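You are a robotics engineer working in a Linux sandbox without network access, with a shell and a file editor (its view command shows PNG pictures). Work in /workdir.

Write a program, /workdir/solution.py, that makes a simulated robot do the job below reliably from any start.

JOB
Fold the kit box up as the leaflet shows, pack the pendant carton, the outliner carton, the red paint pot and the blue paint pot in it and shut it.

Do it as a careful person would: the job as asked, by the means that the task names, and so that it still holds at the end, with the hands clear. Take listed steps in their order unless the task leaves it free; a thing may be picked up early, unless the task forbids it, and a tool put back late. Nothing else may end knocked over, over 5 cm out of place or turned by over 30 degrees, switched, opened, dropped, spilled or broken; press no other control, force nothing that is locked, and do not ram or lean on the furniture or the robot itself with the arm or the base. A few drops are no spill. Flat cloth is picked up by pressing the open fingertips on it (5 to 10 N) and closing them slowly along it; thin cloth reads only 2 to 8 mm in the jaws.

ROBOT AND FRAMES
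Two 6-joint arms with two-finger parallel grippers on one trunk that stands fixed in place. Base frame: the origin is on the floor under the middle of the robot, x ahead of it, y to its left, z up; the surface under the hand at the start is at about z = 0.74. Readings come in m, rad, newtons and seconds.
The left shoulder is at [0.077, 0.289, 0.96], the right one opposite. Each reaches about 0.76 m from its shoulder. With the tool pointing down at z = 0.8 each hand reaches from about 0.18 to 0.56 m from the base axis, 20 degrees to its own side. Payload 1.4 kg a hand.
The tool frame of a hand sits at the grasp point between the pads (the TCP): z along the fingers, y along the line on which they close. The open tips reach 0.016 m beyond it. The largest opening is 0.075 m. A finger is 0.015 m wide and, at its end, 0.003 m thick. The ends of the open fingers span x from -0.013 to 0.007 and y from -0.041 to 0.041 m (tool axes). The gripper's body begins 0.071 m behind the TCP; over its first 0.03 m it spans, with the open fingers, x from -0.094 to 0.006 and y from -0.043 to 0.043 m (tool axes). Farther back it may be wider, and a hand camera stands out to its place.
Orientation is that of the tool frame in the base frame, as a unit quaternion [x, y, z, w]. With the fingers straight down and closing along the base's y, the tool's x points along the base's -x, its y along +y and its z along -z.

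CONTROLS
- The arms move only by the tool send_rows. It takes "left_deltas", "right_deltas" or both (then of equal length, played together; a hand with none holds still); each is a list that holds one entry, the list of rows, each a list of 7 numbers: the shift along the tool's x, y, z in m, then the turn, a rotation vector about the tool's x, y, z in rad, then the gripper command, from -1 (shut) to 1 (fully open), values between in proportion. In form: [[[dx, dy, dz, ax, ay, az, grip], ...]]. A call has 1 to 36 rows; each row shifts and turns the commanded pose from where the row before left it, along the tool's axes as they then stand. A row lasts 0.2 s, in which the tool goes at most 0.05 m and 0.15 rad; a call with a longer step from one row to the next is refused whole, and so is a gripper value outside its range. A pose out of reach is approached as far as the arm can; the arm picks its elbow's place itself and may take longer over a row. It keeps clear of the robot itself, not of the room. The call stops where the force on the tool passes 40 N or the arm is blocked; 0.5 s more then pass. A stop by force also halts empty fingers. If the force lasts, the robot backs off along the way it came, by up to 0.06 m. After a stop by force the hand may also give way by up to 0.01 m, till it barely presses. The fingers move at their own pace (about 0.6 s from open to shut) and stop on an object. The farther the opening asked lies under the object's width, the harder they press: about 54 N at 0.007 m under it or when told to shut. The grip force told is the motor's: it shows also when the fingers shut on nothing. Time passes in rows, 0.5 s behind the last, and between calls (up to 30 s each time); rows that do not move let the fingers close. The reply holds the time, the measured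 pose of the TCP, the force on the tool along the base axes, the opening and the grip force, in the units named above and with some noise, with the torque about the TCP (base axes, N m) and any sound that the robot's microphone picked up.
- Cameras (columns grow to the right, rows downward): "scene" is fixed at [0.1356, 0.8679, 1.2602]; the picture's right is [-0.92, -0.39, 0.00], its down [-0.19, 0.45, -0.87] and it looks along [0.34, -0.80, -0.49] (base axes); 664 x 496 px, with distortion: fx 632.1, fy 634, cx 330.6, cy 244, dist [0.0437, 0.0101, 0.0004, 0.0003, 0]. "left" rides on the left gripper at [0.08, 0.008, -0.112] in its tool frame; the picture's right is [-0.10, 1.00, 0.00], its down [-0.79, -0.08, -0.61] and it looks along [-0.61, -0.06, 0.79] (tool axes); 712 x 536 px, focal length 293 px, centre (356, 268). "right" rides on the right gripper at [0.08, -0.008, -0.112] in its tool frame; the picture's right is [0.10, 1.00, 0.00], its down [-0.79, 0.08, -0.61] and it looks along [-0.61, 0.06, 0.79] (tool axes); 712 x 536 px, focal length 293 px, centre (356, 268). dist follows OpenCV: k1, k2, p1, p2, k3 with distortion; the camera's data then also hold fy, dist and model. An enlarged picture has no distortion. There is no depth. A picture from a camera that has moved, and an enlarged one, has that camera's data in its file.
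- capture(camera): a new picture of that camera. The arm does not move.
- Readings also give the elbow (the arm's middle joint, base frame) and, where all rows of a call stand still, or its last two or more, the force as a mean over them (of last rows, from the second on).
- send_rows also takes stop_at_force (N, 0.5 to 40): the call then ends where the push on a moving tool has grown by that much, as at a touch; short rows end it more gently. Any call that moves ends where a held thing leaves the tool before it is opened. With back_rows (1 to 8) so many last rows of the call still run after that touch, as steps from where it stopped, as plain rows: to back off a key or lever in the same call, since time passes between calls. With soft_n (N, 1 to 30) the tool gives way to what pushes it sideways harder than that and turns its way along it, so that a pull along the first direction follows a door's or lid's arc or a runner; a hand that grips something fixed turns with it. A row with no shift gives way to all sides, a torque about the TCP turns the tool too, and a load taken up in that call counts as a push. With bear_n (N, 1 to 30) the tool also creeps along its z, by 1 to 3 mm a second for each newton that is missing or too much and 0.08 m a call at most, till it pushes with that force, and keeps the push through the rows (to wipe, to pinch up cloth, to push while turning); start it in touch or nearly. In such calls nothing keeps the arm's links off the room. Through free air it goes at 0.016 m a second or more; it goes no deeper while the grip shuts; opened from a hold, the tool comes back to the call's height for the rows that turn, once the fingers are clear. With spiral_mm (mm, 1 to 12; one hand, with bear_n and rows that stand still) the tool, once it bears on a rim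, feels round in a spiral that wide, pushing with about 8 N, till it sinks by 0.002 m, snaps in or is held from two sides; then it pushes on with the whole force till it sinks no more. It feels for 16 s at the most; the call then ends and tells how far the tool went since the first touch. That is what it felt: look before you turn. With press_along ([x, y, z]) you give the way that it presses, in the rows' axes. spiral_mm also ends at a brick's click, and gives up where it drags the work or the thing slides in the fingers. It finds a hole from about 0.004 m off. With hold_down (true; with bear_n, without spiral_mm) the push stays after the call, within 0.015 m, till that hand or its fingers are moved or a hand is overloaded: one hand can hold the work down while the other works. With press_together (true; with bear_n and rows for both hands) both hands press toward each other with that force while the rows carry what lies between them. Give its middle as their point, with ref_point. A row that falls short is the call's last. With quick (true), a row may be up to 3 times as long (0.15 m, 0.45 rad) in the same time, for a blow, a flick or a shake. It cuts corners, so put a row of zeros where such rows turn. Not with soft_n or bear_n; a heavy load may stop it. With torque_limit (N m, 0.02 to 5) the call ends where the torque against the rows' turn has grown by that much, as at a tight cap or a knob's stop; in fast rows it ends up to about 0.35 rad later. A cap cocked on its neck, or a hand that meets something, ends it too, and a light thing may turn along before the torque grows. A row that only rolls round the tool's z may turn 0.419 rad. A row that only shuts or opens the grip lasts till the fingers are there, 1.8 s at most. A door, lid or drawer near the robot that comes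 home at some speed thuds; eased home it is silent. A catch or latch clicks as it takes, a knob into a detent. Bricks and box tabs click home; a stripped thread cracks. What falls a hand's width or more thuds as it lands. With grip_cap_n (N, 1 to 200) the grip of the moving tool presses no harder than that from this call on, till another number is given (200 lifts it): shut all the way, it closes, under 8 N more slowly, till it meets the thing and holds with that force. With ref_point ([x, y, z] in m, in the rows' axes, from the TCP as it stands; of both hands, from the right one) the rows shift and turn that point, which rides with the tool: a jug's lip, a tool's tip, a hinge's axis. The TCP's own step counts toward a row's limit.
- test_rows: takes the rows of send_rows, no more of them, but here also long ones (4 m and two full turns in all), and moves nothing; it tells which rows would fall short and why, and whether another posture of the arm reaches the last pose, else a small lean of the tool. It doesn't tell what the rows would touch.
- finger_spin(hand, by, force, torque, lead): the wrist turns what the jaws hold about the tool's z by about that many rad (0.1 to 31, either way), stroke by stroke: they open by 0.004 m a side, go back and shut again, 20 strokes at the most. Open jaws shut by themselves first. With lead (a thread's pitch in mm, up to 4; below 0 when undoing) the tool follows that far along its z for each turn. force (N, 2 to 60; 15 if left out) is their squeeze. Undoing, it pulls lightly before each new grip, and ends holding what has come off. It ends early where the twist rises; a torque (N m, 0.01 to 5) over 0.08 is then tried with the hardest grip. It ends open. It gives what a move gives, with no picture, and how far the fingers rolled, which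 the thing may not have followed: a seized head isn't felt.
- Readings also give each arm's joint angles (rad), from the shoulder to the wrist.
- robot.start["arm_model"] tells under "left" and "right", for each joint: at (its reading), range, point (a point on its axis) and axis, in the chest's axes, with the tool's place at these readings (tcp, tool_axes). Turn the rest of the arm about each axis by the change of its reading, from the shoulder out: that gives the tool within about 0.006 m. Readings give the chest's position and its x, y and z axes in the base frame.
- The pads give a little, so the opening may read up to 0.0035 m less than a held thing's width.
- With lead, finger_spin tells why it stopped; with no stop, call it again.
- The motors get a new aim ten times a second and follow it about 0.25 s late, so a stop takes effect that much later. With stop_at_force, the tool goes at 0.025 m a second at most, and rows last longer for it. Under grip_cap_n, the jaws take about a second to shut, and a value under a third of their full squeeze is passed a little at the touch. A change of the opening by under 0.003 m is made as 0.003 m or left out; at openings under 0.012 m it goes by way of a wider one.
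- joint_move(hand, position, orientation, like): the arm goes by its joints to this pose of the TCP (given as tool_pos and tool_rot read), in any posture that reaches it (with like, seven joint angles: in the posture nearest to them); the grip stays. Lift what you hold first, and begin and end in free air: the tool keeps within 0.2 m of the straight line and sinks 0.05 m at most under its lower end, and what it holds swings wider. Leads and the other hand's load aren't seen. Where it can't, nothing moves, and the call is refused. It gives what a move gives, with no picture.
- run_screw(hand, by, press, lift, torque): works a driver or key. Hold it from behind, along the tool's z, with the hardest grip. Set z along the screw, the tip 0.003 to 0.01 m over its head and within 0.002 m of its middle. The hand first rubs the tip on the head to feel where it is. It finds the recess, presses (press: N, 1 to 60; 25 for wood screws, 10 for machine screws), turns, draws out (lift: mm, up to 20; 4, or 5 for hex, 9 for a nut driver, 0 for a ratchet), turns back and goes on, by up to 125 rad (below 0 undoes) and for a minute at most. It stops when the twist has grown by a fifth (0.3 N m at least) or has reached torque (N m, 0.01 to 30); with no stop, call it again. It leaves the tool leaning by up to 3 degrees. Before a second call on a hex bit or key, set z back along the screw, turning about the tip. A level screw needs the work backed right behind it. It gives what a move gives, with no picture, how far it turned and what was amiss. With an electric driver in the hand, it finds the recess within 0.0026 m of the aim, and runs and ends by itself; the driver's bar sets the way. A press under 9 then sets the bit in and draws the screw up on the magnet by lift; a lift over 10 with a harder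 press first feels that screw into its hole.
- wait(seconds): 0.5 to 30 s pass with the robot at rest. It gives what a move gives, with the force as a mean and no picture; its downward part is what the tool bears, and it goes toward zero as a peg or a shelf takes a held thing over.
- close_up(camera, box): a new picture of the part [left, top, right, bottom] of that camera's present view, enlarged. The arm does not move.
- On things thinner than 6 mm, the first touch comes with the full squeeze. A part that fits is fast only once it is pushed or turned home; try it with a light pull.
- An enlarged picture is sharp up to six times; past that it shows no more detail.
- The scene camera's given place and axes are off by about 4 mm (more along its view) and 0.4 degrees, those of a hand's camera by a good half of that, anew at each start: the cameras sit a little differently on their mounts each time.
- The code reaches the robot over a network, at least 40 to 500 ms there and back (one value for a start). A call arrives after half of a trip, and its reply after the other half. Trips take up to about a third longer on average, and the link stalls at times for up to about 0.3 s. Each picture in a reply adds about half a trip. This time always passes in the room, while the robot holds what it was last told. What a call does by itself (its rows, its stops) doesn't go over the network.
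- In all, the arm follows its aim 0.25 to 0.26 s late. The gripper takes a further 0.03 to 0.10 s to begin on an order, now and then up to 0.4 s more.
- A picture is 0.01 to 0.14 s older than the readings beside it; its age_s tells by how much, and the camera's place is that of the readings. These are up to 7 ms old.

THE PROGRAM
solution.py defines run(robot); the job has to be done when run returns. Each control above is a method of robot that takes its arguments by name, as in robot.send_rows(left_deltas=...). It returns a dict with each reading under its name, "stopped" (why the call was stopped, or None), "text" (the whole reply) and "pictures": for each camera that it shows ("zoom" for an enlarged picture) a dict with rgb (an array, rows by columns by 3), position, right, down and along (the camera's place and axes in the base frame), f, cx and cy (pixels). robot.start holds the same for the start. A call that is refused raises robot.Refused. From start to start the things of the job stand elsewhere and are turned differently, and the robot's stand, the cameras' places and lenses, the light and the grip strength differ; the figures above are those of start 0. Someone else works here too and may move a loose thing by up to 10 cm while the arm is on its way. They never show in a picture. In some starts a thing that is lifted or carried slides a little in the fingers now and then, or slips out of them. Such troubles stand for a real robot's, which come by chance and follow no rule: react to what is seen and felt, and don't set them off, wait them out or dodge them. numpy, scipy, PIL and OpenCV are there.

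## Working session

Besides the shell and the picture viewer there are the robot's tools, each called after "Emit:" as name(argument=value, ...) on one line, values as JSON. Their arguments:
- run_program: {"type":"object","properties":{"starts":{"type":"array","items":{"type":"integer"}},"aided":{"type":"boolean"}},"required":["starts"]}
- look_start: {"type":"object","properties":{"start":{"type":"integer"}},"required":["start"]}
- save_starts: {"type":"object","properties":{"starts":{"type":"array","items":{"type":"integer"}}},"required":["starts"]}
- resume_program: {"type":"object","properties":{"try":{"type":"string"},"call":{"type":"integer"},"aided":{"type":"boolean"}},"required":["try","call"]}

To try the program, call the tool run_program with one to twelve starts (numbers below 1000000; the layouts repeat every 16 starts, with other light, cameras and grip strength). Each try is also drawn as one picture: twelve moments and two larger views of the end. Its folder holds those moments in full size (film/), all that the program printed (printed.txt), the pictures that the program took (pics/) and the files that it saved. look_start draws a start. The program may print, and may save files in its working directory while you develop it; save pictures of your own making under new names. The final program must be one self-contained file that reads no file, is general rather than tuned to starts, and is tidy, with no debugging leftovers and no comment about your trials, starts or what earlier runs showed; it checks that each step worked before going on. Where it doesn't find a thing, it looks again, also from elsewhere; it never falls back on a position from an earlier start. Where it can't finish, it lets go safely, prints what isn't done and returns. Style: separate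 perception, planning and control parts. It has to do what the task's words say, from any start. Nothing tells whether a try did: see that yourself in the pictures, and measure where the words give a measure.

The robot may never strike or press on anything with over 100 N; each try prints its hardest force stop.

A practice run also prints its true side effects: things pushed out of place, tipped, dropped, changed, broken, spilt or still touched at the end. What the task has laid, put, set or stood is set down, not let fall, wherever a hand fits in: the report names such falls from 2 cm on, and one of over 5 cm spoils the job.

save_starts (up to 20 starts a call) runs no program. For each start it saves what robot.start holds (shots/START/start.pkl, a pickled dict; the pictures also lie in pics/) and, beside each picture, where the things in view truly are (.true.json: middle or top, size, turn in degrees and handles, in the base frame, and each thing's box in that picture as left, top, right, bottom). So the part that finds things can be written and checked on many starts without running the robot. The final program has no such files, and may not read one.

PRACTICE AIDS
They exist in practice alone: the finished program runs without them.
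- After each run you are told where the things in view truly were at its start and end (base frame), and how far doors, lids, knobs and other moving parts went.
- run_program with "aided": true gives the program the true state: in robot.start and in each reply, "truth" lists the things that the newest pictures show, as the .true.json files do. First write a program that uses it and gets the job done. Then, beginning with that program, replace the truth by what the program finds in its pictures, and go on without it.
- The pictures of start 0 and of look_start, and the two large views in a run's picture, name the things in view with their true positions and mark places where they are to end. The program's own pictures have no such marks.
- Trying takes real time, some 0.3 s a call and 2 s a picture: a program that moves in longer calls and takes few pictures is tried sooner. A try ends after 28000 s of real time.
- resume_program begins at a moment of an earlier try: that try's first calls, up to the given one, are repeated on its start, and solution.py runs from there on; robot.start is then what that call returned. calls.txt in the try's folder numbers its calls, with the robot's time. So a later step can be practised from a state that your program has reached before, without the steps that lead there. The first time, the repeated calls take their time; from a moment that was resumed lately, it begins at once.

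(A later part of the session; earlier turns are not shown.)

View /tmp/m.png

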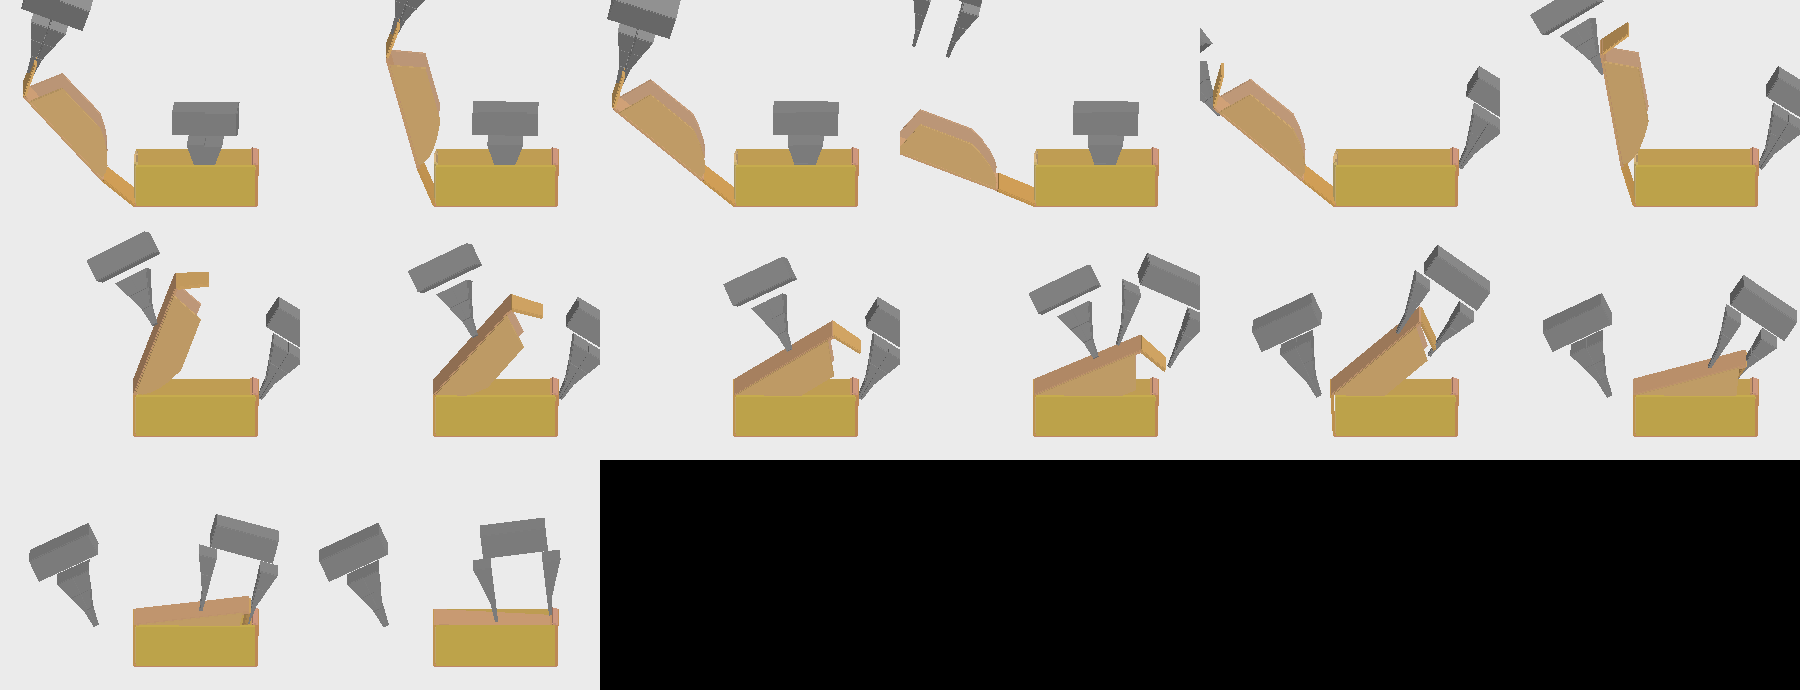

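```bash
cd /workdir; ls; wc -l src/*.py dev/*.py sim.py t/*.py
```

```text
bak
dev
dry.py
mk.sh
mont.py
ortho.py
pics
runs
shots
sim.py
solution.py
src
start0
t
v.sh
    82 src/a_geometry.py
   265 src/b_models.py
   491 src/d_planning.py
   358 src/e_control.py
    94 dev/aid.py
     2 dev/ana.py
    13 dev/e1.py
     8 dev/e10.py
    23 dev/e11.py
    13 dev/e12.py
     6 dev/e13.py
    17 dev/e14.py
    38 dev/e15.py
    38 dev/e16.py
    21 dev/e17.py
    12 dev/e18.py
    20 dev/e19.py
    15 dev/e2.py
    18 dev/e20.py
    23 dev/e3.py
    14 dev/e4.py
    20 dev/e5.py
    20 dev/e6.py
    34 dev/e7.py
    14 dev/e8.py
    14 dev/e9.py
    32 dev/kin.py
    82 dev/lib0.py
   150 dev/lib1.py
    93 dev/model.py
   122 sim.py
    12 t/a1.py
    23 t/a2.py
    15 t/a3.py
    25 t/fb.py
    36 t/fr.py
    35 t/s1.py
    31 t/s2.py
    10 t/s3.py
    10 t/s4.py
     5 t/s5.py
     3 t/t1.py
     9 t/t2.py
    10 t/t3.py
    10 t/t4.py
     6 t/t5.py
    16 t/t6.py
    10 t/t7.py
     8 t/t8.py
  2426 total
```

```bash
cd /workdir; cat src/a_geometry.py src/b_models.py
```

```text
"""Fold a mailer box from its flat blank, pack four things in it and shut it.

Lengths are in millimetres, forces in newtons, joint angles in radians, all other angles in degrees.
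The parts: geometry, models (box, arm), perception, planning, control, and the job itself.
"""
import itertools
from dataclasses import dataclass, field, replace

import cv2
import numpy as np
from scipy.spatial.transform import Rotation

# ======================================================================================
# Geometry
# ======================================================================================

X, Y, Z = np.eye(3)
DOWN = np.diag([-1.0, 1.0, -1.0])  # fingers down, closing along y


class Trouble(Exception):
    """A step of the job could not be done."""


def vec(*values):
    return np.array(values, float)


def unit(v):
    return v / np.linalg.norm(v, axis=-1, keepdims=True)


def sind(degrees):
    return np.sin(np.radians(degrees))


def cosd(degrees):
    return np.cos(np.radians(degrees))


def exp_rot(v):
    """Rotation matrices of rotation vectors, for any leading shape."""
    v = np.asarray(v, float)
    return Rotation.from_rotvec(v.reshape(-1, 3)).as_matrix().reshape(v.shape + (3,))


def log_rot(R):
    return Rotation.from_matrix(R.reshape(-1, 3, 3)).as_rotvec().reshape(R.shape[:-1])


def turn(axis, degrees):
    return exp_rot(np.radians(np.asarray(degrees, float))[..., None] * axis)


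def apply(R, v):
    return np.einsum("...ij,...j->...i", R, v)


def transposed(R):
    return np.swapaxes(R, -1, -2)


def tool_turn(yaw, lean_x=0.0, lean_y=0.0):
    """The tool pointing down, turned by yaw, its upper end leaning toward +x and +y."""
    return exp_rot(np.radians([-lean_y, lean_x, 0.0])) @ turn(Z, yaw) @ DOWN


def inside_polygon(polygon, points):
    a = np.asarray(polygon, float)
    b = np.roll(a, -1, 0)
    x, y = points[:, :1], points[:, 1:2]
    with np.errstate(divide="ignore", invalid="ignore"):
        crossing = (b[:, 0] - a[:, 0]) * (y - a[:, 1]) / (b[:, 1] - a[:, 1]) + a[:, 0]
    return (((a[:, 1] > y) != (b[:, 1] > y)) & (x < crossing)).sum(1) % 2 == 1


def block_distance(points, low, high):
    """Signed distance of points from an axis-aligned block."""
    out = np.maximum(low - points, points - high)
    return np.linalg.norm(np.maximum(out, 0), axis=-1) + np.minimum(out.max(-1), 0)


# ======================================================================================
# Model of the box
# ======================================================================================
# Box frame: origin on the table under the middle of the base, y toward the lid, z up.

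CARD = 3.0  # thickness


@dataclass
class Panel:
    parent: str
    pivot: tuple  # a point of its crease, in the flat blank
    axis: tuple  # direction of its crease
    outline: list


def mirrored(outline):
    return [(-x, y) for x, y in outline[::-1]]


def make_panels():
    def whole(half):
        return half + mirrored(half)

    panels = {
        "base": Panel("", (0, 0), (1, 0), whole([(76.5, -81.5), (76.5, 81.5)])),
        "front": Panel("base", (0, -81.5), (-1, 0), whole([(77.5, -134.5), (77.5, -81.5)])),
        "top": Panel("front", (0, -134.5), (-1, 0), whole([(73.5, -141.3), (73.5, -134.5)])),
        "inner": Panel("top", (0, -141.3), (-1, 0),
                       whole([(24, -191), (25.5, -194), (58, -194), (59.5, -191), (70.5, -191), (73.5, -141.3)])),
        "back": Panel("base", (0, 81.5), (1, 0), whole([(76.5, 81.5), (76.5, 134.5)])),
        "lid": Panel("back", (0, 134.5), (1, 0), whole([(72.3, 134.5), (72.3, 288)])),
        "flap": Panel("lid", (0, 288), (1, 0), whole([(67, 288), (56, 331)])),
    }
    side = [(76.5, -78.2), (129.5, -78.2), (129.5, 78.2), (76.5, 78.2)]
    ear = [(79.7, 78.2), (127.7, 78.2), (127.7, 119), (118, 137), (79.7, 137)]
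    wing = [(72, 138.5), (81, 140), (90, 146), (99, 156), (108, 170), (117, 189), (117, 262), (72, 279)]
    for sign, mark, placed in ((1, "+", list), (-1, "-", mirrored)):
        panels["side" + mark] = Panel("base", (76.5 * sign, 0), (0, -sign), placed(side))
        panels["back ear" + mark] = Panel("side" + mark, (0, 78.2), (1, 0), placed(ear))
        panels["front ear" + mark] = Panel("side" + mark, (0, -78.2), (-1, 0),
                                           placed([(x, -y) for x, y in ear[::-1]]))
        panels["wing" + mark] = Panel("lid", (72 * sign, 0), (0, -sign), placed(wing))
    return panels


PANELS = make_panels()


def family(name):
    """A panel and all that hang on it."""
    return [name] + [n for child, panel in PANELS.items() if panel.parent == name for n in family(child)]


def rest_angle(folded_to):
    """The angle that a crease springs back to after it was held for a while."""
    return 0.6 * folded_to


@dataclass
class Box:
    R: np.ndarray
    origin: np.ndarray
    angles: dict = field(default_factory=lambda: dict.fromkeys(PANELS, 0.0))

    def at(self, x, y, z):
        return self.origin + self.R @ vec(x, y, z)

    def local(self, points):
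        return (points - self.origin) @ self.R

    def folded(self, angles):
        return replace(self, angles={**self.angles, **angles})

    @property
    def yaw(self):
        return np.degrees(np.arctan2(self.R[1, 0], self.R[0, 0]))

    def moved(self, x, y, yaw):
        return replace(self, R=turn(Z, yaw), origin=vec(x, y, self.origin[2]))

    def toward(self, other, share):
        """The box on its way to the place of another."""
        x, y, _ = self.origin + share * (other.origin - self.origin)
        return self.moved(x, y, self.yaw + share * ((other.yaw - self.yaw + 180) % 360 - 180))

    def frames(self):
        """For each panel, the map (R, t) from the flat blank's mid-plane to the room."""
        frames = {"base": (self.R, self.at(0, 0, CARD / 2))}
        for name, panel in PANELS.items():
            if panel.parent:
                R, t = frames[panel.parent]
                fold, pivot = turn(vec(*panel.axis, 0), self.angles[name]), vec(*panel.pivot, 0)
                frames[name] = (R @ fold, R @ (pivot - fold @ pivot) + t)
        return frames

    def point(self, name, x, y, z=0.0):
        """Where a point of the flat blank is now."""
        R, t = self.frames()[name]
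        return R @ vec(x, y, z) + t

    def crease(self, name):
        """A point of a panel's crease, its direction, the way out of the parent, the parent's normal."""
        panel = PANELS[name]
        R, t = self.frames()[panel.parent]
        axis, normal = R @ vec(*panel.axis, 0), R[:, 2]
        return R @ vec(*panel.pivot, 0) + t, axis, np.cross(normal, axis), normal

    def distance(self, points, ignore=()):
        """Distance of points from the panels that are off the table."""
        nearest = np.full(points.shape[:-1], 999.0)
        for name, (R, t) in self.frames().items():
            outline = np.array(PANELS[name].outline, float)
            if name not in ignore and self.local(outline @ R[:, :2].T + t)[:, 2].max() > 2 * CARD:
                low, high = vec(*outline.min(0), -CARD / 2), vec(*outline.max(0), CARD / 2)
                nearest = np.minimum(nearest, block_distance((points - t) @ R, low, high))
        return nearest


# ======================================================================================
# Model of an arm
# ======================================================================================

HANDS = ("left", "right")
MOVING_JOINTS = [0, 1, 3, 4, 5, 6]  # the third of the seven readings never changes
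STIFFNESS = vec(80, 80, 80, 10, 10, 10) * 1e3  # N mm / rad
DEAD_BAND = vec(0.007, 0.018, 0.013, 0.012, 0.011, 0.013)  # lag that the joints' friction causes
WRIST_GIVE = vec(0, 0, 0, 12, 12, 0) * 1e-6  # rad / N mm that the motors do not read
MAX_OPENING = 75.0
TIP = vec(0, 0, 15.5)  # end of the shut fingers in the tool frame


def fingertip(side, opening, edge=0.0):
    """End of the pad of one finger (side +1 or -1) in the tool frame."""
    return TIP + vec(edge, side * opening / 2, 0)


def hand_spheres(opening):
    """Spheres (x, y, z, radius) in the tool frame that stand for the hand, the fingers' ends first."""
    spheres = []
    for height, thickness, back, count in ((1, 3, -6, 2), (12, 4.5, -17, 3), (25, 6, -30, 4), (42, 12, -50, 5),
                                           (58, 19, -70, 5), (70, 23, -85, 5)):
        radius = thickness / 2
        for x, side in itertools.product(np.linspace(6 - radius, back, count), (1, -1)):
            spheres.append((x, side * (opening / 2 + radius), TIP[2] - height, radius))
    spheres += [(x, y, -84, 20) for x in (-78, -44, -10) for y in (-26, 0, 26)]
    spheres += [(x, side * (opening / 2 + 10), -86, 16) for x in (-80, -8) for side in (1, -1)]
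    spheres += [(-44, 0, z, 34) for z in (-115, -145, -178)] + [(-82, 0, -108, 20)]
    spheres += [(x, 0, -120, 12) for x in (10, 32, 54)] + [(86, 0, -114, 25)]
    return np.array(spheres)


FINGER_ENDS = 10  # so many of the first spheres may touch the work


class Arm:
    """Kinematics in closed form, with this arm's own errors as far as they have been measured."""

    MOUNT, SHOULDER, UPPER, FOREARM, WRIST = vec(60, -300, 960), 20.0, 264.0, vec(-60, 245), 74.0
    TOOL = vec(44, 0, 166.3)
    ZERO_TURN = np.array([[1.0, 0, 0], [0, 0, 1], [0, -1, 0]])
    # joint offsets, tool offset, turn of the camera on its mount
    ERROR_SPREAD = np.r_[np.radians([1, 1, 1, 2.5, 2.5, 2.5]), 2, 2, 2, 0.005, 0.005, 0.005]

    def __init__(self, name, start):
        self.name = name
        self.mirror = vec(1, -1 if name == "left" else 1, 1)
        model = start["arm_model"][name]
        self.limits = np.array(model["range"])[MOVING_JOINTS].T
        self.limits[0, 2] = 0.45  # keeps the elbow bent
        self.start_joints = np.array(model["at"])[MOVING_JOINTS]
        self.errors = np.zeros(len(self.ERROR_SPREAD))
        p, R = self.pose(self.start_joints)
        picture = start["pictures"][name]
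        self.lens = R.T @ (np.array(picture["position"]) * 1e3 - p)
        self.lens_turn = R.T @ camera_axes(picture)

    def chain(self, q):
        """Axes of the joints, a point on each, and the tool's pose, as the motors read them."""
        q = np.asarray(q, float)
        R = exp_rot(q[..., :1] * Z)
        at = self.MOUNT + 0 * q[..., :3]
        axes, points = [R[..., 2]], [at]
        links = (self.SHOULDER * X, self.UPPER * Z, self.FOREARM[0] * X + self.FOREARM[1] * Z, self.WRIST * Z, 0 * X)
        for joint, (axis, link) in enumerate(zip((Y, Y, Y, X, Y), links), 1):
            at = at + R @ link
            axes.append(R @ axis)
            points.append(at)
            R = R @ exp_rot(q[..., joint, None] * axis)
        R = R @ self.ZERO_TURN
        m = self.mirror
        return (np.stack(axes, -2) * m * m[1], np.stack(points, -2) * m, (at + R @ self.TOOL) * m,
                R * np.outer(m, m))

    def pose(self, q):
        return self.chain(q)[2:]

    def joints(self, p, R):
        """Joint readings for a pose of the tool; nan where it is too far."""
        R = R * np.outer(self.mirror, self.mirror)
        wrist = p * self.mirror - R @ self.TOOL - self.MOUNT
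        q1 = np.arctan2(wrist[..., 1], wrist[..., 0])
        Q = exp_rot(-q1[..., None] * Z) @ R @ self.ZERO_TURN.T
        q5 = np.arccos(np.clip(Q[..., 1, 1], -1, 1))
        q6 = np.arctan2(Q[..., 1, 0], -Q[..., 1, 2])
        pitch = np.arctan2(Q[..., 0, 1], Q[..., 2, 1]) % (2 * np.pi)
        out = np.hypot(wrist[..., 0], wrist[..., 1]) - self.SHOULDER - self.WRIST * np.sin(pitch)
        up = wrist[..., 2] - self.WRIST * np.cos(pitch)
        forearm = np.linalg.norm(self.FOREARM)
        with np.errstate(invalid="ignore"):
            bend = np.arccos((out ** 2 + up ** 2 - self.UPPER ** 2 - forearm ** 2) / (2 * self.UPPER * forearm))
        q2 = np.arctan2(out, up) - np.arctan2(forearm * np.sin(bend), self.UPPER + forearm * np.cos(bend))
        q3 = bend - np.arctan2(*self.FOREARM)
        return np.stack([q1, q2, q3, pitch - q2 - q3, q5, q6], -1)

    def torques(self, q, force, point):
        """Joint torques with which a point of the tool exerts a force."""
        axes, points, p, R = self.chain(q)
        arms = (p + apply(R, point))[..., None, :] - points
        return (axes * np.cross(arms, np.asarray(force)[..., None, :])).sum(-1)

    def dead_band(self, q):
        """The lag from friction, which grows with the load on shoulder and elbow."""
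        points = self.chain(q)[1]
        stretch = np.clip((np.linalg.norm((points[4] - points[0])[:2]) - 350) / 130, -1, 1)
        return DEAD_BAND * (1 + stretch * vec(0, 0.45, 0.3, 0, 0, 0))

    def misreading(self, q, errors):
        return errors[:6] + WRIST_GIVE * self.torques(q, -9.0 * Z, vec(-44, 0, -100))

    def true_pose(self, q, errors=None):
        errors = self.errors if errors is None else errors
        p, R = self.pose(q + self.misreading(q, errors))
        return p + R @ errors[6:9], R

    def true_joints(self, p, R):
        """Joint readings at which the tool truly has this pose."""
        true = self.joints(p - R @ self.errors[6:9], R)
        known = np.nan_to_num(true)
        return true - self.misreading(known - self.errors[:6], self.errors)

    def camera_pose(self, q, errors=None):
        errors = self.errors if errors is None else errors
        p, R = self.true_pose(q, errors)
        return p + R @ self.lens, R @ exp_rot(errors[9:12]) @ self.lens_turn

    def margin(self, q):
        """Distance from the nearest joint limit; negative beyond it."""
        return np.nan_to_num(np.minimum(q - self.limits[0], self.limits[1] - q), nan=-9.0).min(-1)

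    def spheres(self, q, opening):
        """Middles and radii of the spheres that stand for hand and arm."""
        axes, points, p, R = self.chain(np.nan_to_num(q) + self.errors[:6])
        hand = hand_spheres(opening)
        middles = [p[..., None, :] + hand[:, :3] @ transposed(R)]
        elbow, wrist = points[..., 2:3, :], points[..., 3:4, :]
        middles.append(points[..., 4:5, :] - 62 * self.mirror[1] * axes[..., 4:5, :])
        middles.append(wrist + (elbow - wrist) * np.linspace(0, 1, 5)[:, None])
        return np.concatenate(middles, -2), np.r_[hand[:, 3], 42, 42, 40, 40, 40, 44]


def camera_axes(picture):
    return Rotation.from_matrix(np.array([picture["right"], picture["down"], picture["along"]]).T).as_matrix()
```

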